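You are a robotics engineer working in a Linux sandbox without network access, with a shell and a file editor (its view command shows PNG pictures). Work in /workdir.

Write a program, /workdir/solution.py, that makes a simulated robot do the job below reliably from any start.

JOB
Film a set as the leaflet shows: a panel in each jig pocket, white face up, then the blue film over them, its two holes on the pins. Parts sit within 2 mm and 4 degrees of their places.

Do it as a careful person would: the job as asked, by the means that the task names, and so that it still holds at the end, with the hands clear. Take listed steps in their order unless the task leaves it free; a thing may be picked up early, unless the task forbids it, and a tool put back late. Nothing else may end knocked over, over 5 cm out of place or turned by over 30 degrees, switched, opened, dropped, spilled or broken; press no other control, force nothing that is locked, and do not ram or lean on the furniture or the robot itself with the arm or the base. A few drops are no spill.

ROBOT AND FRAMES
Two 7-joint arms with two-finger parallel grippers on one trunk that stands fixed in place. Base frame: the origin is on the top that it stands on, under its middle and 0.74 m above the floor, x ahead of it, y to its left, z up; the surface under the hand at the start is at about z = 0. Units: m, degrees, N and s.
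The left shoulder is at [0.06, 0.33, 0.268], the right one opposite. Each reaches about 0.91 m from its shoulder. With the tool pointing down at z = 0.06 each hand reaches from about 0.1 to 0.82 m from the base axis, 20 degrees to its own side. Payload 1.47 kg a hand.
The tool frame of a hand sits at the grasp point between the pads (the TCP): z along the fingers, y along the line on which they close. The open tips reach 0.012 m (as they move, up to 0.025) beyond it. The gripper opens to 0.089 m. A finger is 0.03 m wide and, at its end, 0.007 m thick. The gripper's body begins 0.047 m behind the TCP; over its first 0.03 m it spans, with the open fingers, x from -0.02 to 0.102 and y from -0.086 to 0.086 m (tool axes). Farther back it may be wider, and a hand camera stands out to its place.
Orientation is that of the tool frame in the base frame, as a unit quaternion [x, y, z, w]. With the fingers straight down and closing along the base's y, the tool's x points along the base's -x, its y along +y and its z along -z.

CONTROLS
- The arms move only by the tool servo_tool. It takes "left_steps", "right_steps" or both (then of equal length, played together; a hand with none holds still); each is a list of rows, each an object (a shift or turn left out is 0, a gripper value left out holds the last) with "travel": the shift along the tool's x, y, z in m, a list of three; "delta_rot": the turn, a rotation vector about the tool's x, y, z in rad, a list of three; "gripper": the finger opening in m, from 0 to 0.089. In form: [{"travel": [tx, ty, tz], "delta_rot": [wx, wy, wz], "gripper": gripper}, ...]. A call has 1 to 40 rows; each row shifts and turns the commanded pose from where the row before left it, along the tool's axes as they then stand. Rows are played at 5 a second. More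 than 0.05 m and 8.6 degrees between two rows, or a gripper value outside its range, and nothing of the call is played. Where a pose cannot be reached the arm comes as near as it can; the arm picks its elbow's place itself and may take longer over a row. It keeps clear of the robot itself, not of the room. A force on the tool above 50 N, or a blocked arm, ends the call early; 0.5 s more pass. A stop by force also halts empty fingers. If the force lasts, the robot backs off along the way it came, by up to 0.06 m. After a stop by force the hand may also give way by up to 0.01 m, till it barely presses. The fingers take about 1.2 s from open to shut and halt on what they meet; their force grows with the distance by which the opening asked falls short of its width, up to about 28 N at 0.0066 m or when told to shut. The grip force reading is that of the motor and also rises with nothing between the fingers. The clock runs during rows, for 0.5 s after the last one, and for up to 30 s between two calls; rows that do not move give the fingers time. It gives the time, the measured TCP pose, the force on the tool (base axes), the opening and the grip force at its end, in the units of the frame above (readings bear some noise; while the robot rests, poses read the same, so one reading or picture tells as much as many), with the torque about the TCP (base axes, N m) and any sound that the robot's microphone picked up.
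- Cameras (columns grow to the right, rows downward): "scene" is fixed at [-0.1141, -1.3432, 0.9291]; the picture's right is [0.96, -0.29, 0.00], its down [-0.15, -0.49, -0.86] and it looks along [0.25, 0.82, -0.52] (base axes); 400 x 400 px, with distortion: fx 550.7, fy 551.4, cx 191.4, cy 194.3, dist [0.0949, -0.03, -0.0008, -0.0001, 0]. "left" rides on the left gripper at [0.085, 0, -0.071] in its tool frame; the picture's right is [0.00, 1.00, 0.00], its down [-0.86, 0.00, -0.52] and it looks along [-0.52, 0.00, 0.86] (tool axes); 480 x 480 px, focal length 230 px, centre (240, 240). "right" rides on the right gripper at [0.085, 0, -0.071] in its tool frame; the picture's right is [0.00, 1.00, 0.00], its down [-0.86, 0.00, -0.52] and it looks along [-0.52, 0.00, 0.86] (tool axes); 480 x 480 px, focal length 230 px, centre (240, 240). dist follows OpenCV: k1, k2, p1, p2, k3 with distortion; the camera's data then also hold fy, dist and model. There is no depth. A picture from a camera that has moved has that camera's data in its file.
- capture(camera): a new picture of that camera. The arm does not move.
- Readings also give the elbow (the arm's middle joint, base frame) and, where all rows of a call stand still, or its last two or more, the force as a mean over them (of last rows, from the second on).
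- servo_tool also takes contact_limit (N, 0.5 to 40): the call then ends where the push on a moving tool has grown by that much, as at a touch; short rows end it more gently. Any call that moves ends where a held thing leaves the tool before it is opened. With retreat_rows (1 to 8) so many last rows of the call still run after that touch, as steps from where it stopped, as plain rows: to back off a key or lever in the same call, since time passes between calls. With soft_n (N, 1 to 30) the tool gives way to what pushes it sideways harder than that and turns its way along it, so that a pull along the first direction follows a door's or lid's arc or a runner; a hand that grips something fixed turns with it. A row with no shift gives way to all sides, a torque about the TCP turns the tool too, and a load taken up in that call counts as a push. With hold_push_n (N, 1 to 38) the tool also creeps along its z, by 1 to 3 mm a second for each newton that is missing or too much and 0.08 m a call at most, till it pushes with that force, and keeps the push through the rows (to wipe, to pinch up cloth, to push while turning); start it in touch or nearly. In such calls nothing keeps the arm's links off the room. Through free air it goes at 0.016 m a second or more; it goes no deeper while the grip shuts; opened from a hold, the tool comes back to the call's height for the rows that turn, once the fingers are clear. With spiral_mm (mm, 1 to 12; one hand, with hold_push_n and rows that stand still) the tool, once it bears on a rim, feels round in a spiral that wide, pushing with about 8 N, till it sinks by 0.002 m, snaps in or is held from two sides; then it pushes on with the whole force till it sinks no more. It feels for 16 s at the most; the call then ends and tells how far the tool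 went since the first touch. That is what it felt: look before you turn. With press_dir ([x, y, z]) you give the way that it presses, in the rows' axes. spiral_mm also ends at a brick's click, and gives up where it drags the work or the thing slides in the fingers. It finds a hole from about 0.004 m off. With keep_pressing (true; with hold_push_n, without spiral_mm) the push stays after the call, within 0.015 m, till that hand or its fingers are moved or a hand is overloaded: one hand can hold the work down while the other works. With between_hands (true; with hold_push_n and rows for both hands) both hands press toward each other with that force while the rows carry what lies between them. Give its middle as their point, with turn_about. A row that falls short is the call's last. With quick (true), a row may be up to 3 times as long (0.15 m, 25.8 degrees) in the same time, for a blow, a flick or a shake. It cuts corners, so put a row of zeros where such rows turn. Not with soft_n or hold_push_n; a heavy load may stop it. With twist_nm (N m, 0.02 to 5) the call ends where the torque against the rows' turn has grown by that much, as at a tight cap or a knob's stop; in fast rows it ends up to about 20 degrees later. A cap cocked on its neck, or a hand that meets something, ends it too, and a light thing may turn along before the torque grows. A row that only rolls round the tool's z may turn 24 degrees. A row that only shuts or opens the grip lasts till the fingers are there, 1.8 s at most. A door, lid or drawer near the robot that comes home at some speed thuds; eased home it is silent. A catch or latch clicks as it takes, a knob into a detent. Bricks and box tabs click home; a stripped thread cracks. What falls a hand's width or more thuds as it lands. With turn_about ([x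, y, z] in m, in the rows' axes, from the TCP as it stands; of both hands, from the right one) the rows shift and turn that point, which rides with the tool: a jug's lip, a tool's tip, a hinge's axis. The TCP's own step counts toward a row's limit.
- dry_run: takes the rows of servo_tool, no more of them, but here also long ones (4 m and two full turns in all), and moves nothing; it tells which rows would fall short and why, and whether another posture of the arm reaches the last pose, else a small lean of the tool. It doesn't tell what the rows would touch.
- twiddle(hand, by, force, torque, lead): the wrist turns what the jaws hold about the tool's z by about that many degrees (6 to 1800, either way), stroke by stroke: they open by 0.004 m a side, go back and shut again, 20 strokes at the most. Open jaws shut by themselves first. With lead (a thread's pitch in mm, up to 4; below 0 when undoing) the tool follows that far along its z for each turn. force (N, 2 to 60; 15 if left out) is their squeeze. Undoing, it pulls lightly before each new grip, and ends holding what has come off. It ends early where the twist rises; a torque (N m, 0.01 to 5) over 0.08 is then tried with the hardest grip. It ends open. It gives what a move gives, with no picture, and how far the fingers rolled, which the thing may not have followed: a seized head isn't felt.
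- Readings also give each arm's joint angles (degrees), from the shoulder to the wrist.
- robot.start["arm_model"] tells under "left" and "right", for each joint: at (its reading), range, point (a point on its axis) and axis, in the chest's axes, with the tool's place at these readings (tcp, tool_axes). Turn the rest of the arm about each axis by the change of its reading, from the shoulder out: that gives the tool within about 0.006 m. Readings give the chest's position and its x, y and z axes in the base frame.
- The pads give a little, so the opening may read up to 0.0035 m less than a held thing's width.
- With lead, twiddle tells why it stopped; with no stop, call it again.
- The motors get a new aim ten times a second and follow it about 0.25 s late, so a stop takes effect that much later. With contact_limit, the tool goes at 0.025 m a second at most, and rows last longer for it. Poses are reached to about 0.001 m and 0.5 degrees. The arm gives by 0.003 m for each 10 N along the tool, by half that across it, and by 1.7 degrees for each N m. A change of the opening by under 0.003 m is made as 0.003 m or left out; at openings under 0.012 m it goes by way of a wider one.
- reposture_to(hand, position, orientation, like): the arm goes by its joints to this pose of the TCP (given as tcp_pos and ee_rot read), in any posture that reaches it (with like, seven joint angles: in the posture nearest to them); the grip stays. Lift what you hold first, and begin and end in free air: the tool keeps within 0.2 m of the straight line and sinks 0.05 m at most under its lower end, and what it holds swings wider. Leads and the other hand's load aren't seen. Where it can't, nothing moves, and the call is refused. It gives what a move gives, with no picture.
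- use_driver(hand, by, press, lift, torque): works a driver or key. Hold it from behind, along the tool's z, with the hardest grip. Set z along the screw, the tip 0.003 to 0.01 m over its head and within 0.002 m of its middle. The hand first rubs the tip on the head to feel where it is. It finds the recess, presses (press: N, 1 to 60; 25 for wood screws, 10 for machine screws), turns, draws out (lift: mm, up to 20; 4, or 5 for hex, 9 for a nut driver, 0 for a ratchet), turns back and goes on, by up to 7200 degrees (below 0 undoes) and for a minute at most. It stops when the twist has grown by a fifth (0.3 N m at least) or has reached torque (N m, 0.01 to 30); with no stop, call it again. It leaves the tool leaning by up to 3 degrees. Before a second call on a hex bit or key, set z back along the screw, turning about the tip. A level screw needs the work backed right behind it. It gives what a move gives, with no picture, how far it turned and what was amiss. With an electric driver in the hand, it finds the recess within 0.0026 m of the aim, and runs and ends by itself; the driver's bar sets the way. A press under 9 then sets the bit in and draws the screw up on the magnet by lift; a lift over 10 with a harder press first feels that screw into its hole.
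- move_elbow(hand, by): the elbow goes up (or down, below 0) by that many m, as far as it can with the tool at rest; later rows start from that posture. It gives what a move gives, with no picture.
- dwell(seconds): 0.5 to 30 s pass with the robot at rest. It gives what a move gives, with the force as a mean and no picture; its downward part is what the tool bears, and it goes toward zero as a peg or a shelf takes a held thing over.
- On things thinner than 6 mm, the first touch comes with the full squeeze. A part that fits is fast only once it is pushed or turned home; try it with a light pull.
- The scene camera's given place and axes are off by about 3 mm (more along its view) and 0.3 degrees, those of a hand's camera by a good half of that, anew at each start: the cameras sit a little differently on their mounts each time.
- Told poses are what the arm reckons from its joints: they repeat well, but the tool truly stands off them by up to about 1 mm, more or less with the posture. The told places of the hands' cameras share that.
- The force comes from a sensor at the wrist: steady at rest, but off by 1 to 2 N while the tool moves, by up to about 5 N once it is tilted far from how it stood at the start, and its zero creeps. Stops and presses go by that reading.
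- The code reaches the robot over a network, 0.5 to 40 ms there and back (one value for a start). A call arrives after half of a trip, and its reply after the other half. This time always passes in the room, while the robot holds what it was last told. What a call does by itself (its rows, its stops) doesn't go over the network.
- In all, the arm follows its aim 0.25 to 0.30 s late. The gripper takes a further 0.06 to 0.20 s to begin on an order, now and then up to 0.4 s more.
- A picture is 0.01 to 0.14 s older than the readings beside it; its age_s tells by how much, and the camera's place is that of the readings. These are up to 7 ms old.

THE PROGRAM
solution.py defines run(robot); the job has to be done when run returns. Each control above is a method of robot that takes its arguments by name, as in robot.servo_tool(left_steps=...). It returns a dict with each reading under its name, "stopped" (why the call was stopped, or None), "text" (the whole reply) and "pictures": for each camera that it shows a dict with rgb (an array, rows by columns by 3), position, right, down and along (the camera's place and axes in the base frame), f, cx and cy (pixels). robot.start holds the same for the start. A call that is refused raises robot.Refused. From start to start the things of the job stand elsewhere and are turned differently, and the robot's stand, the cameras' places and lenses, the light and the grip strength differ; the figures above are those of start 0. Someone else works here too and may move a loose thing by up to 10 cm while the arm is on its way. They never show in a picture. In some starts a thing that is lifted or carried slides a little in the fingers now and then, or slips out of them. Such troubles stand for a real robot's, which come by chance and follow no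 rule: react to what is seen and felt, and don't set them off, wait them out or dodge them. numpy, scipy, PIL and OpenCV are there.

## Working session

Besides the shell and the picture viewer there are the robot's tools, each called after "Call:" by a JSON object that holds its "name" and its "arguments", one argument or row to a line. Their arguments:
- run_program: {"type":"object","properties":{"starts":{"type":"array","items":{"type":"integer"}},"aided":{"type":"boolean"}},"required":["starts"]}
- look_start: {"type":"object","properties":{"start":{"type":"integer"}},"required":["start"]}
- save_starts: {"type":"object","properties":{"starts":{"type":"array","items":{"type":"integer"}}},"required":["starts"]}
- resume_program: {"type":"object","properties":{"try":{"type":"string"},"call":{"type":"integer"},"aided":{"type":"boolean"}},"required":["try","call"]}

Start 0 reads:
clock: 0.0
left_tcp_pos: [0.4007, 0.2314, 0.3248]
left_ee_rot: [0.0, 1.0, 0.0, 0.0]
left_force: [0.0, 0.0, 0.0]
left_ft_torque: [0.0, 0.0, 0.0]
left_gripper_width: 0.0888
left_gripper_force: 0.1
left_joint angles: [36.3, -25.3, -16.0, 124.4, -6.9, 80.2, -157.1]
left_elbow: [0.0043, 0.3888, 0.5541]
right_tcp_pos: [0.422, -0.1906, 0.2679]
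right_ee_rot: [-0.001, 1.0, 0.0, 0.0]
right_force: [0.0, 0.0, 0.0]
right_ft_torque: [0.0, 0.0, 0.0]
right_gripper_width: 0.0888
right_gripper_force: 0.0
right_joint angles: [81.1, -29.0, -50.3, 126.8, -22.9, 74.0, -138.8]
right_elbow: [0.0832, -0.4477, 0.54]
chest position: [-0.0002, -0.0, 0.268]
chest axes: [[1.0, 0.0004, 0.0], [-0.0004, 1.0, 0.0], [0.0, 0.0, 1.0]]
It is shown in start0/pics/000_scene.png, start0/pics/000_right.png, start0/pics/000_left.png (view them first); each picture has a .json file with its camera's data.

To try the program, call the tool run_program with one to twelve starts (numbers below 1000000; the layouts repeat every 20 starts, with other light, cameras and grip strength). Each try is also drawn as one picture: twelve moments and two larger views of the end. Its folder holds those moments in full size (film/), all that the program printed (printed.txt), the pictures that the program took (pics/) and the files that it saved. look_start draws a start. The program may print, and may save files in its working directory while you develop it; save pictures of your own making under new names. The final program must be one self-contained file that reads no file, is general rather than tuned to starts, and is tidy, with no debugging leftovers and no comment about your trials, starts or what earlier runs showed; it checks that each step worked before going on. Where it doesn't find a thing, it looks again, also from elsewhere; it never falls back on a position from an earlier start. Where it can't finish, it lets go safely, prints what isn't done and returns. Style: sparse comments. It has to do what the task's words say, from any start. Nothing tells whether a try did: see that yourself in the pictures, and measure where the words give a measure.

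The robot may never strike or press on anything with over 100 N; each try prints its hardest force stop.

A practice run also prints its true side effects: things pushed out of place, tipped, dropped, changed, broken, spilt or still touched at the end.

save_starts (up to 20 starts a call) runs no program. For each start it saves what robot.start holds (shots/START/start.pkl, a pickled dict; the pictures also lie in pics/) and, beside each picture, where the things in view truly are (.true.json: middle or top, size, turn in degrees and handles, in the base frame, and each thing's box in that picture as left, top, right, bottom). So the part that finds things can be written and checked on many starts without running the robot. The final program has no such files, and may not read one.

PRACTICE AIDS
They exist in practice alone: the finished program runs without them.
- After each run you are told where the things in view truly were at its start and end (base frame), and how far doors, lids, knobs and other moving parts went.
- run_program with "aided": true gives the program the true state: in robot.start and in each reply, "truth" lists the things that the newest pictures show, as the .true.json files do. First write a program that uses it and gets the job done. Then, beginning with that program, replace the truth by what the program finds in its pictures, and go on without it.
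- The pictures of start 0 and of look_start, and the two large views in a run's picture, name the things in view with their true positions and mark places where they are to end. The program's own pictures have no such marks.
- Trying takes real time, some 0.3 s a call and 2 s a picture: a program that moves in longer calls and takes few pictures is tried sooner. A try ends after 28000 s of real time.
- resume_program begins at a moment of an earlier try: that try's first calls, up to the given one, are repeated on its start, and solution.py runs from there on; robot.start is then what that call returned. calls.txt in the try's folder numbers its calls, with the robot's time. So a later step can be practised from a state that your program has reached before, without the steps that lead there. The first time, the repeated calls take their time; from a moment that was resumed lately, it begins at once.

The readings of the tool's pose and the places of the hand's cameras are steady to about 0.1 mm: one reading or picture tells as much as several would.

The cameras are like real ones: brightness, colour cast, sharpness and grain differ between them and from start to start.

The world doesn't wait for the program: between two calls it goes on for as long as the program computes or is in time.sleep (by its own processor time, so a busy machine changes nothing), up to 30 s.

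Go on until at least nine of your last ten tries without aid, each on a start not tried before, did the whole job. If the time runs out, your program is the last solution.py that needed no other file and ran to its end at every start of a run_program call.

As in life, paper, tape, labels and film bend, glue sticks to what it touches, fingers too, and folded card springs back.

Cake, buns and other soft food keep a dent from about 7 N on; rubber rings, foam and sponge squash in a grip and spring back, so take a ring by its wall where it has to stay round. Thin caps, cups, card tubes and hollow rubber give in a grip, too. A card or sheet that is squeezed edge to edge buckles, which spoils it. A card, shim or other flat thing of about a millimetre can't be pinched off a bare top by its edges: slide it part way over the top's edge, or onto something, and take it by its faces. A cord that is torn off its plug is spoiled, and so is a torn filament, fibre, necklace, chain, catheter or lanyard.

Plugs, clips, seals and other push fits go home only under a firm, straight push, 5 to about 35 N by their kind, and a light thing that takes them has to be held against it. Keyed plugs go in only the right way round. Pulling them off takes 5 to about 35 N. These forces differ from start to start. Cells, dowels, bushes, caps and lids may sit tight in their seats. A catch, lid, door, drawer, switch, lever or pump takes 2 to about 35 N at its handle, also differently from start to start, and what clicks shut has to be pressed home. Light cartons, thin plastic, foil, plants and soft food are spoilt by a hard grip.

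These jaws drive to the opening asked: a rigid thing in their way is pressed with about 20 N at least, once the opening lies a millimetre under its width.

```bash
cd /workdir; ls -laR . | head -50; for f in start0/pics/*.json; do echo $f; cat $f; echo; done; nproc; free -g; python3 -V; pip list 2>/dev/null | head -50
```

```text
.:
total 16
drwxr-xr-x  4 agent agent 4096 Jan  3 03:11 .
drwxr-xr-x 22 root  root  4096 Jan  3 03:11 ..
drwxr-xr-x  2 agent agent 4096 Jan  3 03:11 pics
drwxr-xr-x  3 agent agent 4096 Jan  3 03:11 start0

./pics:
total 8
drwxr-xr-x 2 agent agent 4096 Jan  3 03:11 .
drwxr-xr-x 4 agent agent 4096 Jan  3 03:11 ..

./start0:
total 12
drwxr-xr-x 3 agent agent 4096 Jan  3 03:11 .
drwxr-xr-x 4 agent agent 4096 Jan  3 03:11 ..
drwxr-xr-x 2 agent agent 4096 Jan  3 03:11 pics

./start0/pics:
total 848
drwxr-xr-x 2 agent agent   4096 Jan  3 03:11 .
drwxr-xr-x 3 agent agent   4096 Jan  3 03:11 ..
-rw-r--r-- 1 agent agent    195 Jan  1  1970 000_left.json
-rw-r--r-- 1 agent agent 302924 Jan  1  1970 000_left.png
-rw-r--r-- 1 agent agent    194 Jan  1  1970 000_right.json
-rw-r--r-- 1 agent agent 304697 Jan  1  1970 000_right.png
-rw-r--r-- 1 agent agent    278 Jan  1  1970 000_scene.json
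-rw-r--r-- 1 agent agent 236821 Jan  1  1970 000_scene.png
start0/pics/000_left.json
{"position": [0.3168, 0.2312, 0.3957], "right": [0.0001, 1.0, 0.0008], "down": [0.8564, -0.0005, 0.5165], "along": [0.5165, 0.0006, -0.8564], "f": 230.2, "cx": 240.0, "cy": 240.0, "age_s": 0.021}
start0/pics/000_right.json
{"position": [0.3368, -0.19, 0.3382], "right": [-0.0016, 1.0, -0.001], "down": [0.856, 0.0018, 0.5169], "along": [0.5169, -0.0001, -0.8561], "f": 230.2, "cx": 240.0, "cy": 240.0, "age_s": 0.029}
start0/pics/000_scene.json
{"position": [-0.1141, -1.3432, 0.9291], "right": [0.9563, -0.2922, 0.0], "down": [-0.1512, -0.4949, -0.8557], "along": [0.2501, 0.8184, -0.5174], "f": 550.7, "cx": 191.4, "cy": 194.3, "fy": 551.4, "dist": [0.0949, -0.03, -0.0008, -0.0001, 0], "model": "radial", "age_s": 0.052}
2
               total        used        free      shared  buff/cache   available
Mem:               3           0           3           0           0           3
Swap:              0           0           0
Python 3.13.15
```

View /workdir/start0/pics/000_scene.png

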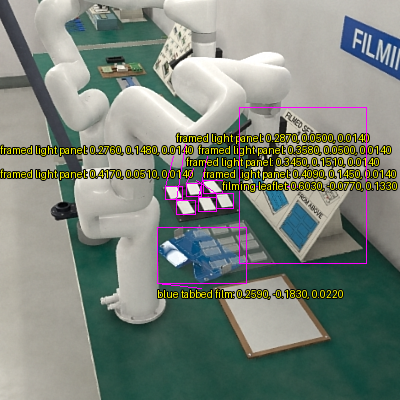

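View /workdir/start0/pics/000_right.png

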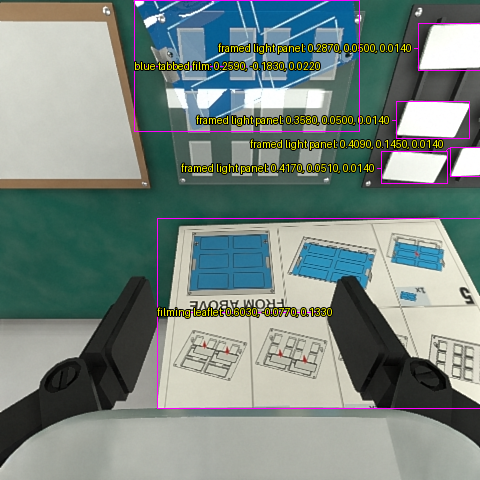

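View /workdir/start0/pics/000_left.png

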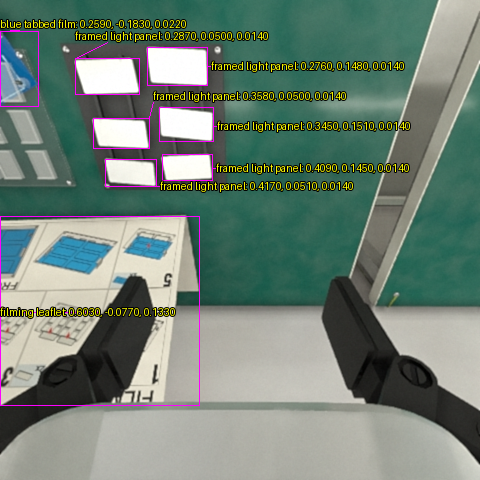

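Call:
{"name": "save_starts", "arguments": {
  "starts": [0,1,2,3,4,5,6,7,8,9,10,11,12,13,14,15,16,17,18,19]
}}

```text
shots/0: start.pkl, pics/000_scene.true.json, pics/000_right.true.json, pics/000_left.true.json
shots/1: start.pkl, pics/000_scene.true.json, pics/000_right.true.json, pics/000_left.true.json
shots/2: start.pkl, pics/000_scene.true.json, pics/000_right.true.json, pics/000_left.true.json
shots/3: start.pkl, pics/000_scene.true.json, pics/000_right.true.json, pics/000_left.true.json
shots/4: start.pkl, pics/000_scene.true.json, pics/000_right.true.json, pics/000_left.true.json
shots/5: start.pkl, pics/000_scene.true.json, pics/000_right.true.json, pics/000_left.true.json
shots/6: start.pkl, pics/000_scene.true.json, pics/000_right.true.json, pics/000_left.true.json
shots/7: start.pkl, pics/000_scene.true.json, pics/000_right.true.json, pics/000_left.true.json
shots/8: start.pkl, pics/000_scene.true.json, pics/000_right.true.json, pics/000_left.true.json
shots/9: start.pkl, pics/000_scene.true.json, pics/000_right.true.json, pics/000_left.true.json
shots/10: start.pkl, pics/000_scene.true.json, pics/000_right.true.json, pics/000_left.true.json
shots/11: start.pkl, pics/000_scene.true.json, pics/000_right.true.json, pics/000_left.true.json
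shots/12: start.pkl, pics/000_scene.true.json, pics/000_right.true.json, pics/000_left.true.json
shots/13: start.pkl, pics/000_scene.true.json, pics/000_right.true.json, pics/000_left.true.json
shots/14: start.pkl, pics/000_scene.true.json, pics/000_right.true.json, pics/000_left.true.json
shots/15: start.pkl, pics/000_scene.true.json, pics/000_right.true.json, pics/000_left.true.json
shots/16: start.pkl, pics/000_scene.true.json, pics/000_right.true.json, pics/000_left.true.json
shots/17: start.pkl, pics/000_scene.true.json, pics/000_right.true.json, pics/000_left.true.json
shots/18: start.pkl, pics/000_scene.true.json, pics/000_right.true.json, pics/000_left.true.json
shots/19: start.pkl, pics/000_scene.true.json, pics/000_right.true.json, pics/000_left.true.json
```

```bash
cd /workdir; ls -R shots | head -40; for f in shots/0/pics/*.true.json; do echo $f; cat $f; echo; done; python3 -c "
import cv2, scipy, numpy, PIL; print(cv2.__version__, scipy.__version__, numpy.__version__, PIL.__version__)"
```

```text
shots:
0
1
10
11
12
13
14
15
16
17
18
19
2
3
4
5
6
7
8
9

shots/0:
pics
start.pkl

shots/0/pics:
000_left.json
000_left.png
000_left.true.json
000_right.json
000_right.png
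000_right.true.json
000_scene.json
000_scene.png
000_scene.true.json

shots/1:
pics
start.pkl
shots/0/pics/000_left.true.json
{"time_s": 0.0, "things": [{"name": "framed light panel", "centre": [0.409, 0.145, 0.014], "size": [0.077, 0.038, 0.003], "yaw": -87.0, "tilt": 0, "foot_top_z": [0.012, 0.015], "box": [162, 154, 212, 180]}, {"name": "framed light panel", "centre": [0.417, 0.051, 0.014], "size": [0.077, 0.038, 0.003], "yaw": -95.0, "tilt": 0, "foot_top_z": [0.012, 0.015], "box": [105, 159, 156, 186]}, {"name": "framed light panel", "centre": [0.345, 0.151, 0.014], "size": [0.077, 0.038, 0.003], "yaw": -95.0, "tilt": 0, "foot_top_z": [0.012, 0.015], "box": [159, 107, 213, 141]}, {"name": "framed light panel", "centre": [0.358, 0.05, 0.014], "size": [0.077, 0.038, 0.003], "yaw": -92.0, "tilt": 0, "foot_top_z": [0.012, 0.015], "box": [93, 118, 149, 148]}, {"name": "framed light panel", "centre": [0.276, 0.148, 0.014], "size": [0.077, 0.038, 0.003], "yaw": -92.0, "tilt": 0, "foot_top_z": [0.012, 0.015], "box": [147, 47, 207, 85]}, {"name": "framed light panel", "centre": [0.287, 0.05, 0.014], "size": [0.077, 0.038, 0.003], "yaw": -88.0, "tilt": 0, "foot_top_z": [0.012, 0.015], "box": [75, 58, 139, 94]}, {"name": "blue tabbed film", "centre": [0.259, -0.183, 0.022], "size": [0.212, 0.16, 0.026], "yaw": -69.0, "tilt": 0, "foot_top_z": [0.0, 0.045], "box": [0, 31, 38, 106]}, {"name": "filming leaflet", "centre": [0.603, -0.077, 0.133], "size": [0.42, 0.193, 0.265], "yaw": -88.0, "tilt": 0, "foot_top_z": [0.0, 0.265], "box": [0, 216, 199, 405]}]}
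shots/0/pics/000_right.true.json
{"time_s": 0.0, "things": [{"name": "framed light panel", "centre": [0.409, 0.145, 0.014], "size": [0.077, 0.038, 0.003], "yaw": -87.0, "tilt": 0, "foot_top_z": [0.012, 0.015], "box": [450, 147, 480, 176]}, {"name": "framed light panel", "centre": [0.417, 0.051, 0.014], "size": [0.077, 0.038, 0.003], "yaw": -95.0, "tilt": 0, "foot_top_z": [0.012, 0.015], "box": [381, 151, 447, 183]}, {"name": "framed light panel", "centre": [0.345, 0.151, 0.014], "size": [0.077, 0.038, 0.003], "yaw": -95.0, "tilt": 0, "foot_top_z": [0.012, 0.015]}, {"name": "framed light panel", "centre": [0.358, 0.05, 0.014], "size": [0.077, 0.038, 0.003], "yaw": -92.0, "tilt": 0, "foot_top_z": [0.012, 0.015], "box": [396, 101, 469, 138]}, {"name": "framed light panel", "centre": [0.276, 0.148, 0.014], "size": [0.077, 0.038, 0.003], "yaw": -92.0, "tilt": 0, "foot_top_z": [0.012, 0.015]}, {"name": "framed light panel", "centre": [0.287, 0.05, 0.014], "size": [0.077, 0.038, 0.003], "yaw": -88.0, "tilt": 0, "foot_top_z": [0.012, 0.015], "box": [418, 23, 480, 70]}, {"name": "blue tabbed film", "centre": [0.259, -0.183, 0.022], "size": [0.212, 0.16, 0.026], "yaw": -69.0, "tilt": 0, "foot_top_z": [0.0, 0.045], "box": [134, 0, 359, 131]}, {"name": "filming leaflet", "centre": [0.603, -0.077, 0.133], "size": [0.42, 0.193, 0.265], "yaw": -88.0, "tilt": 0, "foot_top_z": [0.0, 0.265], "box": [157, 218, 480, 408]}]}
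shots/0/pics/000_scene.true.json
{"time_s": 0.0, "things": [{"name": "framed light panel", "centre": [0.409, 0.145, 0.014], "size": [0.077, 0.038, 0.003], "yaw": -87.0, "tilt": 0, "foot_top_z": [0.012, 0.015], "box": [203, 180, 222, 193]}, {"name": "framed light panel", "centre": [0.417, 0.051, 0.014], "size": [0.077, 0.038, 0.003], "yaw": -95.0, "tilt": 0, "foot_top_z": [0.012, 0.015], "box": [216, 193, 233, 208]}, {"name": "framed light panel", "centre": [0.345, 0.151, 0.014], "size": [0.077, 0.038, 0.003], "yaw": -95.0, "tilt": 0, "foot_top_z": [0.012, 0.015], "box": [186, 183, 201, 196]}, {"name": "framed light panel", "centre": [0.358, 0.05, 0.014], "size": [0.077, 0.038, 0.003], "yaw": -92.0, "tilt": 0, "foot_top_z": [0.012, 0.015], "box": [198, 197, 216, 211]}, {"name": "framed light panel", "centre": [0.276, 0.148, 0.014], "size": [0.077, 0.038, 0.003], "yaw": -92.0, "tilt": 0, "foot_top_z": [0.012, 0.015], "box": [165, 186, 182, 199]}, {"name": "framed light panel", "centre": [0.287, 0.05, 0.014], "size": [0.077, 0.038, 0.003], "yaw": -88.0, "tilt": 0, "foot_top_z": [0.012, 0.015], "box": [176, 200, 195, 214]}, {"name": "blue tabbed film", "centre": [0.259, -0.183, 0.022], "size": [0.212, 0.16, 0.026], "yaw": -69.0, "tilt": 0, "foot_top_z": [0.0, 0.045], "box": [157, 227, 246, 283]}, {"name": "filming leaflet", "centre": [0.603, -0.077, 0.133], "size": [0.42, 0.193, 0.265], "yaw": -88.0, "tilt": 0, "foot_top_z": [0.0, 0.265], "box": [239, 107, 366, 263]}]}
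4.12.0 1.16.1 2.3.5 12.3.0
```

```bash
cd /workdir; mkdir -p v; cat > mont.py <<'E'
import cv2, numpy as np, sys
def mont(files, cols, out, scale=1.0):
    ims=[cv2.imread(f) if isinstance(f,str) else f for f in files]
    h=max(i.shape[0] for i in ims); w=max(i.shape[1] for i in ims)
    rows=(len(ims)+cols-1)//cols
    M=np.zeros((rows*h,cols*w,3),np.uint8)
    for k,i in enumerate(ims):
        M[k//cols*h:k//cols*h+i.shape[0],k%cols*w:k%cols*w+i.shape[1]]=i
    if scale!=1: M=cv2.resize(M,None,fx=scale,fy=scale,interpolation=cv2.INTER_CUBIC if scale>1 else cv2.INTER_AREA)
    cv2.imwrite(out,M)
if __name__=='__main__':
    mont(sys.argv[4:],int(sys.argv[2]),sys.argv[1],float(sys.argv[3]))
E
python3 mont.py v/a.png 3 1.3 shots/0/pics/000_{scene,right,left}.png shots/1/pics/000_{scene,right,left}.png
python3 mont.py v/b.png 5 1 shots/{0..19}/pics/000_scene.png
python3 - <<'E'
import pickle, json
s=pickle.load(open('shots/0/start.pkl','rb'))
for k,v in s.items():
    if k=='pictures':
        for c,p in v.items(): print(c,{a:(b if a!='rgb' else b.shape) for a,b in p.items()})
    else: print(k,v)
for i in range(20):
    th={}
    for c in ['scene','left','right']:
        for t in json.load(open(f'shots/{i}/pics/000_{c}.true.json'))['things']:
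            th[(t['name'],tuple(t['centre']))]=t
    s=pickle.load(open(f'shots/{i}/start.pkl','rb'))
    print(i, s['left_tcp_pos'], s['right_tcp_pos'], s['chest position'] if 'chest position' in s else '')
    for t in th.values(): print('   ',t['name'],t['centre'],t['size'],t['yaw'],t['tilt'],t['foot_top_z'])
E
```

```text
stopped None
text clock: 0.0
left_tcp_pos: [0.4007, 0.2314, 0.3248]
left_ee_rot: [0.0, 1.0, 0.0, 0.0]
left_force: [0.0, 0.0, 0.0]
left_ft_torque: [0.0, 0.0, 0.0]
left_gripper_width: 0.0888
left_gripper_force: 0.1
left_joint angles: [36.3, -25.3, -16.0, 124.4, -6.9, 80.2, -157.1]
left_elbow: [0.0043, 0.3888, 0.5541]
right_tcp_pos: [0.422, -0.1906, 0.2679]
right_ee_rot: [-0.001, 1.0, 0.0, 0.0]
right_force: [0.0, 0.0, 0.0]
right_ft_torque: [0.0, 0.0, 0.0]
right_gripper_width: 0.0888
right_gripper_force: 0.0
right_joint angles: [81.1, -29.0, -50.3, 126.8, -22.9, 74.0, -138.8]
right_elbow: [0.0832, -0.4477, 0.54]
chest position: [-0.0002, -0.0, 0.268]
chest axes: [[1.0, 0.0004, 0.0], [-0.0004, 1.0, 0.0], [0.0, 0.0, 1.0]]
clock 0.0
left_tcp_pos [0.4007, 0.2314, 0.3248]
left_ee_rot [0.0, 1.0, 0.0, 0.0]
left_force [0.0, 0.0, 0.0]
left_ft_torque [0.0, 0.0, 0.0]
left_gripper_width 0.0888
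left_gripper_force 0.1
left_joint angles [36.3, -25.3, -16.0, 124.4, -6.9, 80.2, -157.1]
left_elbow [0.0043, 0.3888, 0.5541]
right_tcp_pos [0.422, -0.1906, 0.2679]
right_ee_rot [-0.001, 1.0, 0.0, 0.0]
right_force [0.0, 0.0, 0.0]
right_ft_torque [0.0, 0.0, 0.0]
right_gripper_width 0.0888
right_gripper_force 0.0
right_joint angles [81.1, -29.0, -50.3, 126.8, -22.9, 74.0, -138.8]
right_elbow [0.0832, -0.4477, 0.54]
chest position [-0.0002, -0.0, 0.268]
chest axes [[1.0, 0.0004, 0.0], [-0.0004, 1.0, 0.0], [0.0, 0.0, 1.0]]
scene {'position': array([-0.1141, -1.3432,  0.9291]), 'right': array([ 0.9563, -0.2922,  0.    ]), 'down': array([-0.1512, -0.4949, -0.8557]), 'along': array([ 0.2501,  0.8184, -0.5174]), 'f': 550.7, 'cx': 191.4, 'cy': 194.3, 'fy': 551.4, 'dist': array([ 0.0949, -0.03  , -0.0008, -0.0001,  0.    ]), 'model': 'radial', 'age_s': 0.052, 'rgb': (400, 400, 3)}
right {'position': array([ 0.3368, -0.19  ,  0.3382]), 'right': array([-0.0016,  1.    , -0.001 ]), 'down': array([0.856 , 0.0018, 0.5169]), 'along': array([ 5.169e-01, -1.000e-04, -8.561e-01]), 'f': 230.2, 'cx': 240.0, 'cy': 240.0, 'age_s': 0.029, 'rgb': (480, 480, 3)}
left {'position': array([0.3168, 0.2312, 0.3957]), 'right': array([1.e-04, 1.e+00, 8.e-04]), 'down': array([ 8.564e-01, -5.000e-04,  5.165e-01]), 'along': array([ 5.165e-01,  6.000e-04, -8.564e-01]), 'f': 230.2, 'cx': 240.0, 'cy': 240.0, 'age_s': 0.021, 'rgb': (480, 480, 3)}
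arm_model {'left': {'at': [36.28, -25.31, -15.98, 124.37, -6.89, 80.17, -157.08], 'range': [[-175.0, 175.0], [-116.0, 118.0], [-175.0, 175.0], [-3.0, 181.0], [-175.0, 175.0], [-95.0, 178.0], [-175.0, 175.0]], 'point': [[0.06, 0.33, 0.0], [0.06, 0.33, 0.0], [-0.041, 0.4041, 0.2649], [0.0043, 0.3888, 0.2865], [0.3308, 0.2606, 0.3037], [0.3308, 0.2606, 0.3037], [0.4008, 0.231, 0.2067]], 'axis': [[0.0, 0.0, -1.0], [0.5917, 0.8061, 0.0], [0.3447, -0.253, -0.904], [0.3683, 0.9222, -0.1177], [-0.9073, 0.3842, 0.1711], [0.39, 0.9208, 0.0006], [0.0001, -0.0007, 1.0]], 'slides': [False, False, False, False, False, False, False], 'tcp': [0.4008, 0.2311, 0.0569], 'tool_axes': [[-1.0, 0.0007, 0.0001], [0.0007, 1.0, 0.0007], [-0.0001, 0.0007, -1.0]]}, 'right': {'at': [81.06, -29.03, -50.29, 126.79, -22.91, 74.02, -138.82], 'range': [[-175.0, 175.0], [-116.0, 118.0], [-175.0, 175.0], [-3.0, 181.0], [-175.0, 175.0], [-95.0, 178.0], [-175.0, 175.0]], 'point': [[0.06, -0.33, 0.0], [0.06, -0.33, 0.0], [0.0379, -0.4705, 0.2562], [0.0824, -0.4478, 0.2725], [0.3647, -0.2406, 0.2469], [0.3647, -0.2406, 0.2469], [0.4219, -0.1906, 0.1498]], 'axis': [[0.0, 0.0, 1.0], [-0.9878, 0.1555, 0.0], [-0.0754, -0.4794, 0.8743], [-0.5265, 0.7638, 0.3734], [0.7233, 0.6332, -0.2753], [-0.6589, 0.7523, -0.0009], [0.0005, -0.0007, -1.0]], 'slides': [False, False, False, False, False, False, False], 'tcp': [0.422, -0.1907, 0.0], 'tool_axes': [[-1.0, -0.0006, -0.0005], [-0.0006, 1.0, -0.0007], [0.0005, -0.0007, -1.0]]}}
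0 [0.4007, 0.2314, 0.3248] [0.422, -0.1906, 0.2679] [-0.0002, -0.0, 0.268]
    framed light panel [0.409, 0.145, 0.014] [0.077, 0.038, 0.003] -87.0 0 [0.012, 0.015]
    framed light panel [0.417, 0.051, 0.014] [0.077, 0.038, 0.003] -95.0 0 [0.012, 0.015]
    framed light panel [0.345, 0.151, 0.014] [0.077, 0.038, 0.003] -95.0 0 [0.012, 0.015]
    framed light panel [0.358, 0.05, 0.014] [0.077, 0.038, 0.003] -92.0 0 [0.012, 0.015]
    framed light panel [0.276, 0.148, 0.014] [0.077, 0.038, 0.003] -92.0 0 [0.012, 0.015]
    framed light panel [0.287, 0.05, 0.014] [0.077, 0.038, 0.003] -88.0 0 [0.012, 0.015]
    blue tabbed film [0.259, -0.183, 0.022] [0.212, 0.16, 0.026] -69.0 0 [0.0, 0.045]
    filming leaflet [0.603, -0.077, 0.133] [0.42, 0.193, 0.265] -88.0 0 [0.0, 0.265]
1 [0.3733, 0.2736, 0.3433] [0.5272, -0.072, 0.2677] [0.0, 0.0002, 0.2679]
    framed light panel [0.424, 0.295, 0.014] [0.077, 0.038, 0.003] -95.0 0 [0.012, 0.015]
    framed light panel [0.417, 0.199, 0.014] [0.077, 0.038, 0.003] -90.0 0 [0.012, 0.015]
    framed light panel [0.349, 0.302, 0.014] [0.077, 0.038, 0.003] -92.0 0 [0.012, 0.015]
    framed light panel [0.351, 0.198, 0.014] [0.077, 0.038, 0.003] -93.0 0 [0.012, 0.015]
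    framed light panel [0.285, 0.297, 0.014] [0.077, 0.038, 0.003] -86.0 0 [0.012, 0.015]
    framed light panel [0.282, 0.197, 0.014] [0.077, 0.038, 0.003] -90.0 0 [0.012, 0.015]
    blue tabbed film [0.216, -0.538, 0.013] [0.212, 0.16, 0.026] 99.0 0 [0.0, 0.026]
    filming leaflet [0.592, -0.114, 0.133] [0.42, 0.193, 0.265] -97.0 0 [0.0, 0.265]
2 [0.4166, 0.2022, 0.3091] [0.4481, -0.1152, 0.2597] [0.0001, 0.0001, 0.2679]
    framed light panel [0.419, 0.251, 0.014] [0.077, 0.038, 0.003] -90.0 0 [0.012, 0.015]
    framed light panel [0.417, 0.155, 0.014] [0.077, 0.038, 0.003] -80.0 0 [0.012, 0.015]
    framed light panel [0.349, 0.253, 0.014] [0.077, 0.038, 0.003] -92.0 0 [0.012, 0.015]
    framed light panel [0.346, 0.157, 0.014] [0.077, 0.038, 0.003] -94.0 0 [0.012, 0.015]
    framed light panel [0.283, 0.252, 0.014] [0.077, 0.038, 0.003] -88.0 0 [0.012, 0.015]
    framed light panel [0.286, 0.154, 0.014] [0.077, 0.038, 0.003] -91.0 0 [0.012, 0.015]
    blue tabbed film [0.618, -0.46, 0.013] [0.212, 0.16, 0.026] -6.0 0 [0.0, 0.026]
    filming leaflet [0.625, -0.052, 0.133] [0.42, 0.193, 0.265] -89.0 0 [0.0, 0.265]
3 [0.3811, 0.091, 0.2937] [0.3826, -0.2601, 0.3484] [-0.0001, 0.0002, 0.2681]
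    framed light panel [0.419, 0.151, 0.014] [0.077, 0.038, 0.003] -90.0 0 [0.012, 0.015]
    framed light panel [0.419, 0.049, 0.014] [0.077, 0.038, 0.003] -90.0 0 [0.012, 0.015]
    framed light panel [0.344, 0.147, 0.014] [0.077, 0.038, 0.003] -91.0 0 [0.012, 0.015]
    framed light panel [0.35, 0.046, 0.014] [0.077, 0.038, 0.003] -91.0 0 [0.012, 0.015]
    framed light panel [0.283, 0.152, 0.014] [0.077, 0.038, 0.003] -88.0 0 [0.012, 0.015]
    framed light panel [0.278, 0.057, 0.014] [0.077, 0.038, 0.003] -95.0 0 [0.012, 0.015]
    blue tabbed film [0.153, -0.578, 0.013] [0.212, 0.16, 0.026] 125.0 0 [0.0, 0.026]
    filming leaflet [0.61, -0.172, 0.133] [0.42, 0.193, 0.265] -91.0 0 [0.0, 0.265]
4 [0.3267, 0.4496, 0.2432] [0.3871, 0.0591, 0.2949] [0.0, 0.0001, 0.268]
    framed light panel [0.425, 0.45, 0.014] [0.077, 0.038, 0.003] -96.0 0 [0.012, 0.015]
    framed light panel [0.411, 0.349, 0.014] [0.077, 0.038, 0.003] -98.0 0 [0.012, 0.015]
    framed light panel [0.346, 0.447, 0.014] [0.077, 0.038, 0.003] -84.0 0 [0.012, 0.015]
    framed light panel [0.35, 0.346, 0.014] [0.077, 0.038, 0.003] -91.0 0 [0.012, 0.015]
    framed light panel [0.283, 0.452, 0.014] [0.077, 0.038, 0.003] -88.0 0 [0.012, 0.015]
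    framed light panel [0.271, 0.354, 0.014] [0.077, 0.038, 0.003] -90.0 0 [0.012, 0.015]
    blue tabbed film [0.194, -0.142, 0.015] [0.212, 0.16, 0.026] -103.0 1 [0.0, 0.031]
    filming leaflet [0.576, 0.062, 0.133] [0.42, 0.193, 0.265] -90.0 0 [0.0, 0.265]
5 [0.4372, 0.152, 0.2705] [0.417, -0.2011, 0.2441] [-0.0, -0.0, 0.2679]
    framed light panel [0.408, 0.147, 0.014] [0.077, 0.038, 0.003] -89.0 0 [0.012, 0.015]
    framed light panel [0.409, 0.052, 0.014] [0.077, 0.038, 0.003] -92.0 0 [0.012, 0.015]
    framed light panel [0.349, 0.153, 0.014] [0.077, 0.038, 0.003] -92.0 0 [0.012, 0.015]
    framed light panel [0.35, 0.046, 0.014] [0.077, 0.038, 0.003] -91.0 0 [0.012, 0.015]
    framed light panel [0.283, 0.152, 0.014] [0.077, 0.038, 0.003] -88.0 0 [0.012, 0.015]
    framed light panel [0.284, 0.055, 0.014] [0.077, 0.038, 0.003] -86.0 0 [0.012, 0.015]
    blue tabbed film [0.171, -0.493, 0.017] [0.212, 0.16, 0.026] -10.0 0 [0.0, 0.034]
    filming leaflet [0.582, -0.263, 0.133] [0.42, 0.193, 0.265] -92.0 0 [0.0, 0.265]
6 [0.5398, 0.3141, 0.2486] [0.4389, -0.1459, 0.2508] [-0.0, -0.0002, 0.2679]
    framed light panel [0.411, 0.292, 0.014] [0.077, 0.038, 0.003] -91.0 0 [0.012, 0.015]
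    framed light panel [0.417, 0.199, 0.014] [0.077, 0.038, 0.003] -90.0 0 [0.012, 0.015]
    framed light panel [0.347, 0.299, 0.014] [0.077, 0.038, 0.003] -87.0 0 [0.012, 0.015]
    framed light panel [0.357, 0.198, 0.014] [0.077, 0.038, 0.003] -92.0 0 [0.012, 0.015]
    framed light panel [0.274, 0.298, 0.014] [0.077, 0.038, 0.003] -91.0 0 [0.012, 0.015]
    framed light panel [0.282, 0.197, 0.014] [0.077, 0.038, 0.003] -90.0 0 [0.012, 0.015]
    blue tabbed film [0.522, -0.535, 0.013] [0.212, 0.16, 0.026] -73.0 0 [0.0, 0.026]
    filming leaflet [0.584, -0.137, 0.133] [0.42, 0.193, 0.265] -89.0 0 [0.0, 0.265]
7 [0.1864, 0.7098, 0.3521] [0.4625, 0.0068, 0.3453] [0.0001, -0.0003, 0.2679]
    framed light panel [0.423, 0.449, 0.014] [0.077, 0.038, 0.003] -89.0 0 [0.012, 0.015]
    framed light panel [0.414, 0.356, 0.014] [0.077, 0.038, 0.003] -87.0 0 [0.012, 0.015]
    framed light panel [0.349, 0.452, 0.014] [0.077, 0.038, 0.003] -92.0 0 [0.012, 0.015]
    framed light panel [0.35, 0.346, 0.014] [0.077, 0.038, 0.003] -91.0 0 [0.012, 0.015]
    framed light panel [0.283, 0.452, 0.014] [0.077, 0.038, 0.003] -88.0 0 [0.012, 0.015]
    framed light panel [0.279, 0.351, 0.014] [0.077, 0.038, 0.003] -93.0 0 [0.012, 0.015]
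    blue tabbed film [0.595, -0.35, 0.013] [0.212, 0.16, 0.026] 155.0 0 [0.0, 0.026]
    filming leaflet [0.616, 0.171, 0.133] [0.42, 0.193, 0.265] -92.0 0 [0.0, 0.265]
8 [0.4632, 0.0015, 0.2499] [0.4003, -0.4496, 0.3263] [0.0001, -0.0001, 0.2679]
    framed light panel [0.369, 0.101, 0.014] [0.077, 0.038, 0.003] -90.0 0 [0.012, 0.015]
    framed light panel [0.367, -0.001, 0.014] [0.077, 0.038, 0.003] -90.0 0 [0.012, 0.015]
    framed light panel [0.299, 0.102, 0.014] [0.077, 0.038, 0.003] -92.0 0 [0.012, 0.015]
    framed light panel [0.3, -0.004, 0.014] [0.077, 0.038, 0.003] -91.0 0 [0.012, 0.015]
    framed light panel [0.236, 0.096, 0.014] [0.077, 0.038, 0.003] -89.0 0 [0.012, 0.015]
    framed light panel [0.232, -0.003, 0.014] [0.077, 0.038, 0.003] -90.0 0 [0.012, 0.015]
    blue tabbed film [0.022, -0.554, 0.013] [0.212, 0.16, 0.026] 149.0 0 [0.0, 0.026]
    filming leaflet [0.521, -0.139, 0.133] [0.42, 0.193, 0.265] -90.0 0 [0.0, 0.265]
9 [0.4187, 0.304, 0.2936] [0.3764, -0.1064, 0.3248] [0.0001, 0.0, 0.268]
    framed light panel [0.359, 0.245, 0.014] [0.077, 0.038, 0.003] -92.0 0 [0.012, 0.015]
    framed light panel [0.367, 0.149, 0.014] [0.077, 0.038, 0.003] -90.0 0 [0.012, 0.015]
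    framed light panel [0.299, 0.252, 0.014] [0.077, 0.038, 0.003] -92.0 0 [0.012, 0.015]
    framed light panel [0.296, 0.153, 0.014] [0.077, 0.038, 0.003] -87.0 0 [0.012, 0.015]
    framed light panel [0.228, 0.252, 0.014] [0.077, 0.038, 0.003] -92.0 0 [0.012, 0.015]
    framed light panel [0.232, 0.147, 0.014] [0.077, 0.038, 0.003] -90.0 0 [0.012, 0.015]
    blue tabbed film [0.554, -0.449, 0.013] [0.212, 0.16, 0.026] -154.0 0 [0.0, 0.026]
    filming leaflet [0.575, -0.023, 0.133] [0.42, 0.193, 0.265] -92.0 0 [0.0, 0.265]
10 [0.4451, 0.1265, 0.2516] [0.365, -0.1431, 0.3432] [0.0001, 0.0, 0.268]
    framed light panel [0.369, 0.201, 0.014] [0.077, 0.038, 0.003] -90.0 0 [0.012, 0.015]
    framed light panel [0.364, 0.105, 0.014] [0.077, 0.038, 0.003] -83.0 0 [0.012, 0.015]
    framed light panel [0.292, 0.2, 0.014] [0.077, 0.038, 0.003] -90.0 0 [0.012, 0.015]
    framed light panel [0.305, 0.102, 0.014] [0.077, 0.038, 0.003] -86.0 0 [0.012, 0.015]
    framed light panel [0.228, 0.203, 0.014] [0.077, 0.038, 0.003] -89.0 0 [0.012, 0.015]
    framed light panel [0.246, 0.106, 0.014] [0.077, 0.038, 0.003] -92.0 0 [0.012, 0.015]
    blue tabbed film [0.03, -0.561, 0.013] [0.212, 0.16, 0.026] -135.0 0 [0.0, 0.026]
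    filming leaflet [0.533, -0.071, 0.133] [0.42, 0.193, 0.265] -95.0 0 [0.0, 0.265]
11 [0.4646, 0.4414, 0.2766] [0.3863, -0.0658, 0.2982] [-0.0, 0.0001, 0.2681]
    framed light panel [0.419, 0.351, 0.014] [0.077, 0.038, 0.003] -90.0 0 [0.012, 0.015]
    framed light panel [0.415, 0.253, 0.014] [0.077, 0.038, 0.003] -94.0 0 [0.012, 0.015]
    framed light panel [0.349, 0.352, 0.014] [0.077, 0.038, 0.003] -92.0 0 [0.012, 0.015]
    framed light panel [0.35, 0.246, 0.014] [0.077, 0.038, 0.003] -91.0 0 [0.012, 0.015]
    framed light panel [0.277, 0.343, 0.014] [0.077, 0.038, 0.003] -84.0 0 [0.012, 0.015]
    framed light panel [0.282, 0.247, 0.014] [0.077, 0.038, 0.003] -90.0 0 [0.012, 0.015]
    blue tabbed film [0.56, -0.441, 0.013] [0.212, 0.16, 0.026] -44.0 0 [0.0, 0.026]
    filming leaflet [0.573, 0.04, 0.133] [0.42, 0.193, 0.265] -91.0 0 [0.0, 0.265]
12 [0.4584, 0.0628, 0.2697] [0.4571, -0.303, 0.2448] [-0.0002, 0.0001, 0.2681]
    framed light panel [0.419, 0.151, 0.014] [0.077, 0.038, 0.003] -90.0 0 [0.012, 0.015]
    framed light panel [0.425, 0.051, 0.014] [0.077, 0.038, 0.003] -85.0 0 [0.012, 0.015]
    framed light panel [0.359, 0.145, 0.014] [0.077, 0.038, 0.003] -88.0 0 [0.012, 0.015]
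    framed light panel [0.343, 0.047, 0.014] [0.077, 0.038, 0.003] -91.0 0 [0.012, 0.015]
    framed light panel [0.295, 0.147, 0.014] [0.077, 0.038, 0.003] -92.0 0 [0.012, 0.015]
    framed light panel [0.282, 0.047, 0.014] [0.077, 0.038, 0.003] -90.0 0 [0.012, 0.015]
    blue tabbed film [0.166, -0.55, 0.013] [0.212, 0.16, 0.026] -71.0 0 [0.0, 0.026]
    filming leaflet [0.586, -0.151, 0.133] [0.42, 0.193, 0.265] -95.0 0 [0.0, 0.265]
13 [0.3583, 0.4268, 0.3525] [0.4622, -0.0056, 0.2937] [-0.0, 0.0001, 0.268]
    framed light panel [0.419, 0.351, 0.014] [0.077, 0.038, 0.003] -90.0 0 [0.012, 0.015]
    framed light panel [0.429, 0.249, 0.014] [0.077, 0.038, 0.003] -91.0 0 [0.012, 0.015]
    framed light panel [0.349, 0.352, 0.014] [0.077, 0.038, 0.003] -92.0 0 [0.012, 0.015]
    framed light panel [0.348, 0.253, 0.014] [0.077, 0.038, 0.003] -92.0 0 [0.012, 0.015]
    framed light panel [0.283, 0.352, 0.014] [0.077, 0.038, 0.003] -88.0 0 [0.012, 0.015]
    framed light panel [0.278, 0.255, 0.014] [0.077, 0.038, 0.003] -97.0 0 [0.012, 0.015]
    blue tabbed film [0.222, -0.357, 0.015] [0.212, 0.16, 0.026] 95.0 6 [0.0, 0.03]
    filming leaflet [0.574, 0.011, 0.133] [0.42, 0.193, 0.265] -89.0 0 [0.0, 0.265]
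14 [0.4925, 0.38, 0.2551] [0.4622, 0.0186, 0.2467] [-0.0002, 0.0, 0.268]
    framed light panel [0.319, 0.295, 0.014] [0.077, 0.038, 0.003] -86.0 0 [0.012, 0.015]
    framed light panel [0.317, 0.199, 0.014] [0.077, 0.038, 0.003] -90.0 0 [0.012, 0.015]
    framed light panel [0.253, 0.297, 0.014] [0.077, 0.038, 0.003] -91.0 0 [0.012, 0.015]
    framed light panel [0.255, 0.199, 0.014] [0.077, 0.038, 0.003] -86.0 0 [0.012, 0.015]
    framed light panel [0.19, 0.298, 0.014] [0.077, 0.038, 0.003] -90.0 0 [0.012, 0.015]
    framed light panel [0.185, 0.196, 0.014] [0.077, 0.038, 0.003] -91.0 0 [0.012, 0.015]
    blue tabbed film [0.409, -0.361, 0.016] [0.212, 0.16, 0.026] -7.0 1 [0.0, 0.033]
    filming leaflet [0.487, 0.015, 0.133] [0.42, 0.193, 0.265] -91.0 0 [0.0, 0.265]
15 [0.4237, 0.186, 0.2502] [0.3779, -0.1034, 0.3211] [-0.0, -0.0002, 0.2679]
    framed light panel [0.419, 0.251, 0.014] [0.077, 0.038, 0.003] -90.0 0 [0.012, 0.015]
    framed light panel [0.415, 0.155, 0.014] [0.077, 0.038, 0.003] -88.0 0 [0.012, 0.015]
    framed light panel [0.349, 0.252, 0.014] [0.077, 0.038, 0.003] -92.0 0 [0.012, 0.015]
    framed light panel [0.349, 0.152, 0.014] [0.077, 0.038, 0.003] -95.0 0 [0.012, 0.015]
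    framed light panel [0.283, 0.252, 0.014] [0.077, 0.038, 0.003] -88.0 0 [0.012, 0.015]
    framed light panel [0.288, 0.148, 0.014] [0.077, 0.038, 0.003] -90.0 0 [0.012, 0.015]
    blue tabbed film [0.465, -0.599, 0.013] [0.212, 0.16, 0.026] -2.0 0 [0.0, 0.026]
    filming leaflet [0.595, -0.096, 0.133] [0.42, 0.193, 0.265] -89.0 0 [0.0, 0.265]
16 [0.4341, 0.4246, 0.3328] [0.388, -0.0529, 0.2957] [-0.0, 0.0002, 0.268]
    framed light panel [0.428, 0.351, 0.014] [0.077, 0.038, 0.003] -88.0 0 [0.012, 0.015]
    framed light panel [0.417, 0.249, 0.014] [0.077, 0.038, 0.003] -90.0 0 [0.012, 0.015]
    framed light panel [0.361, 0.348, 0.014] [0.077, 0.038, 0.003] -99.0 0 [0.012, 0.015]
    framed light panel [0.35, 0.246, 0.014] [0.077, 0.038, 0.003] -91.0 0 [0.012, 0.015]
    framed light panel [0.276, 0.349, 0.014] [0.077, 0.038, 0.003] -81.0 0 [0.012, 0.015]
    framed light panel [0.293, 0.248, 0.014] [0.077, 0.038, 0.003] -85.0 0 [0.012, 0.015]
    blue tabbed film [0.436, -0.498, 0.013] [0.212, 0.16, 0.026] -160.0 0 [0.0, 0.026]
    filming leaflet [0.606, -0.019, 0.133] [0.42, 0.193, 0.265] -88.0 0 [0.0, 0.265]
17 [0.4322, 0.1664, 0.2537] [0.4784, -0.285, 0.2596] [0.0001, 0.0001, 0.268]
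    framed light panel [0.36, 0.196, 0.014] [0.077, 0.038, 0.003] -85.0 0 [0.012, 0.015]
    framed light panel [0.373, 0.1, 0.014] [0.077, 0.038, 0.003] -87.0 0 [0.012, 0.015]
    framed light panel [0.299, 0.202, 0.014] [0.077, 0.038, 0.003] -92.0 0 [0.012, 0.015]
    framed light panel [0.3, 0.096, 0.014] [0.077, 0.038, 0.003] -91.0 0 [0.012, 0.015]
    framed light panel [0.239, 0.198, 0.014] [0.077, 0.038, 0.003] -92.0 0 [0.012, 0.015]
    framed light panel [0.233, 0.101, 0.014] [0.077, 0.038, 0.003] -90.0 0 [0.012, 0.015]
    blue tabbed film [0.021, -0.545, 0.013] [0.212, 0.16, 0.026] 133.0 0 [0.0, 0.026]
    filming leaflet [0.551, -0.078, 0.133] [0.42, 0.193, 0.265] -85.0 0 [0.0, 0.265]
18 [0.4307, 0.1697, 0.3056] [0.4331, -0.2942, 0.2629] [0.0, -0.0003, 0.2681]
    framed light panel [0.414, 0.145, 0.014] [0.077, 0.038, 0.003] -87.0 0 [0.012, 0.015]
    framed light panel [0.429, 0.047, 0.014] [0.077, 0.038, 0.003] -92.0 0 [0.012, 0.015]
    framed light panel [0.349, 0.153, 0.014] [0.077, 0.038, 0.003] -92.0 0 [0.012, 0.015]
    framed light panel [0.35, 0.046, 0.014] [0.077, 0.038, 0.003] -91.0 0 [0.012, 0.015]
    framed light panel [0.293, 0.153, 0.014] [0.077, 0.038, 0.003] -90.0 0 [0.012, 0.015]
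    framed light panel [0.289, 0.047, 0.014] [0.077, 0.038, 0.003] -88.0 0 [0.012, 0.015]
    blue tabbed film [0.145, -0.473, 0.016] [0.212, 0.16, 0.026] 2.0 0 [0.0, 0.032]
    filming leaflet [0.581, -0.099, 0.133] [0.42, 0.193, 0.265] -88.0 0 [0.0, 0.265]
19 [0.4592, 0.3232, 0.2536] [0.3667, -0.1386, 0.3075] [0.0, 0.0, 0.2681]
    framed light panel [0.328, 0.243, 0.014] [0.077, 0.038, 0.003] -88.0 0 [0.012, 0.015]
    framed light panel [0.317, 0.149, 0.014] [0.077, 0.038, 0.003] -90.0 0 [0.012, 0.015]
    framed light panel [0.249, 0.252, 0.014] [0.077, 0.038, 0.003] -92.0 0 [0.012, 0.015]
    framed light panel [0.261, 0.154, 0.014] [0.077, 0.038, 0.003] -93.0 0 [0.012, 0.015]
    framed light panel [0.186, 0.246, 0.014] [0.077, 0.038, 0.003] -93.0 0 [0.012, 0.015]
    framed light panel [0.176, 0.148, 0.014] [0.077, 0.038, 0.003] -82.0 0 [0.012, 0.015]
    blue tabbed film [-0.013, -0.539, 0.013] [0.212, 0.16, 0.026] -34.0 0 [0.0, 0.026]
    filming leaflet [0.488, -0.019, 0.133] [0.42, 0.193, 0.265] -86.0 0 [0.0, 0.265]
```

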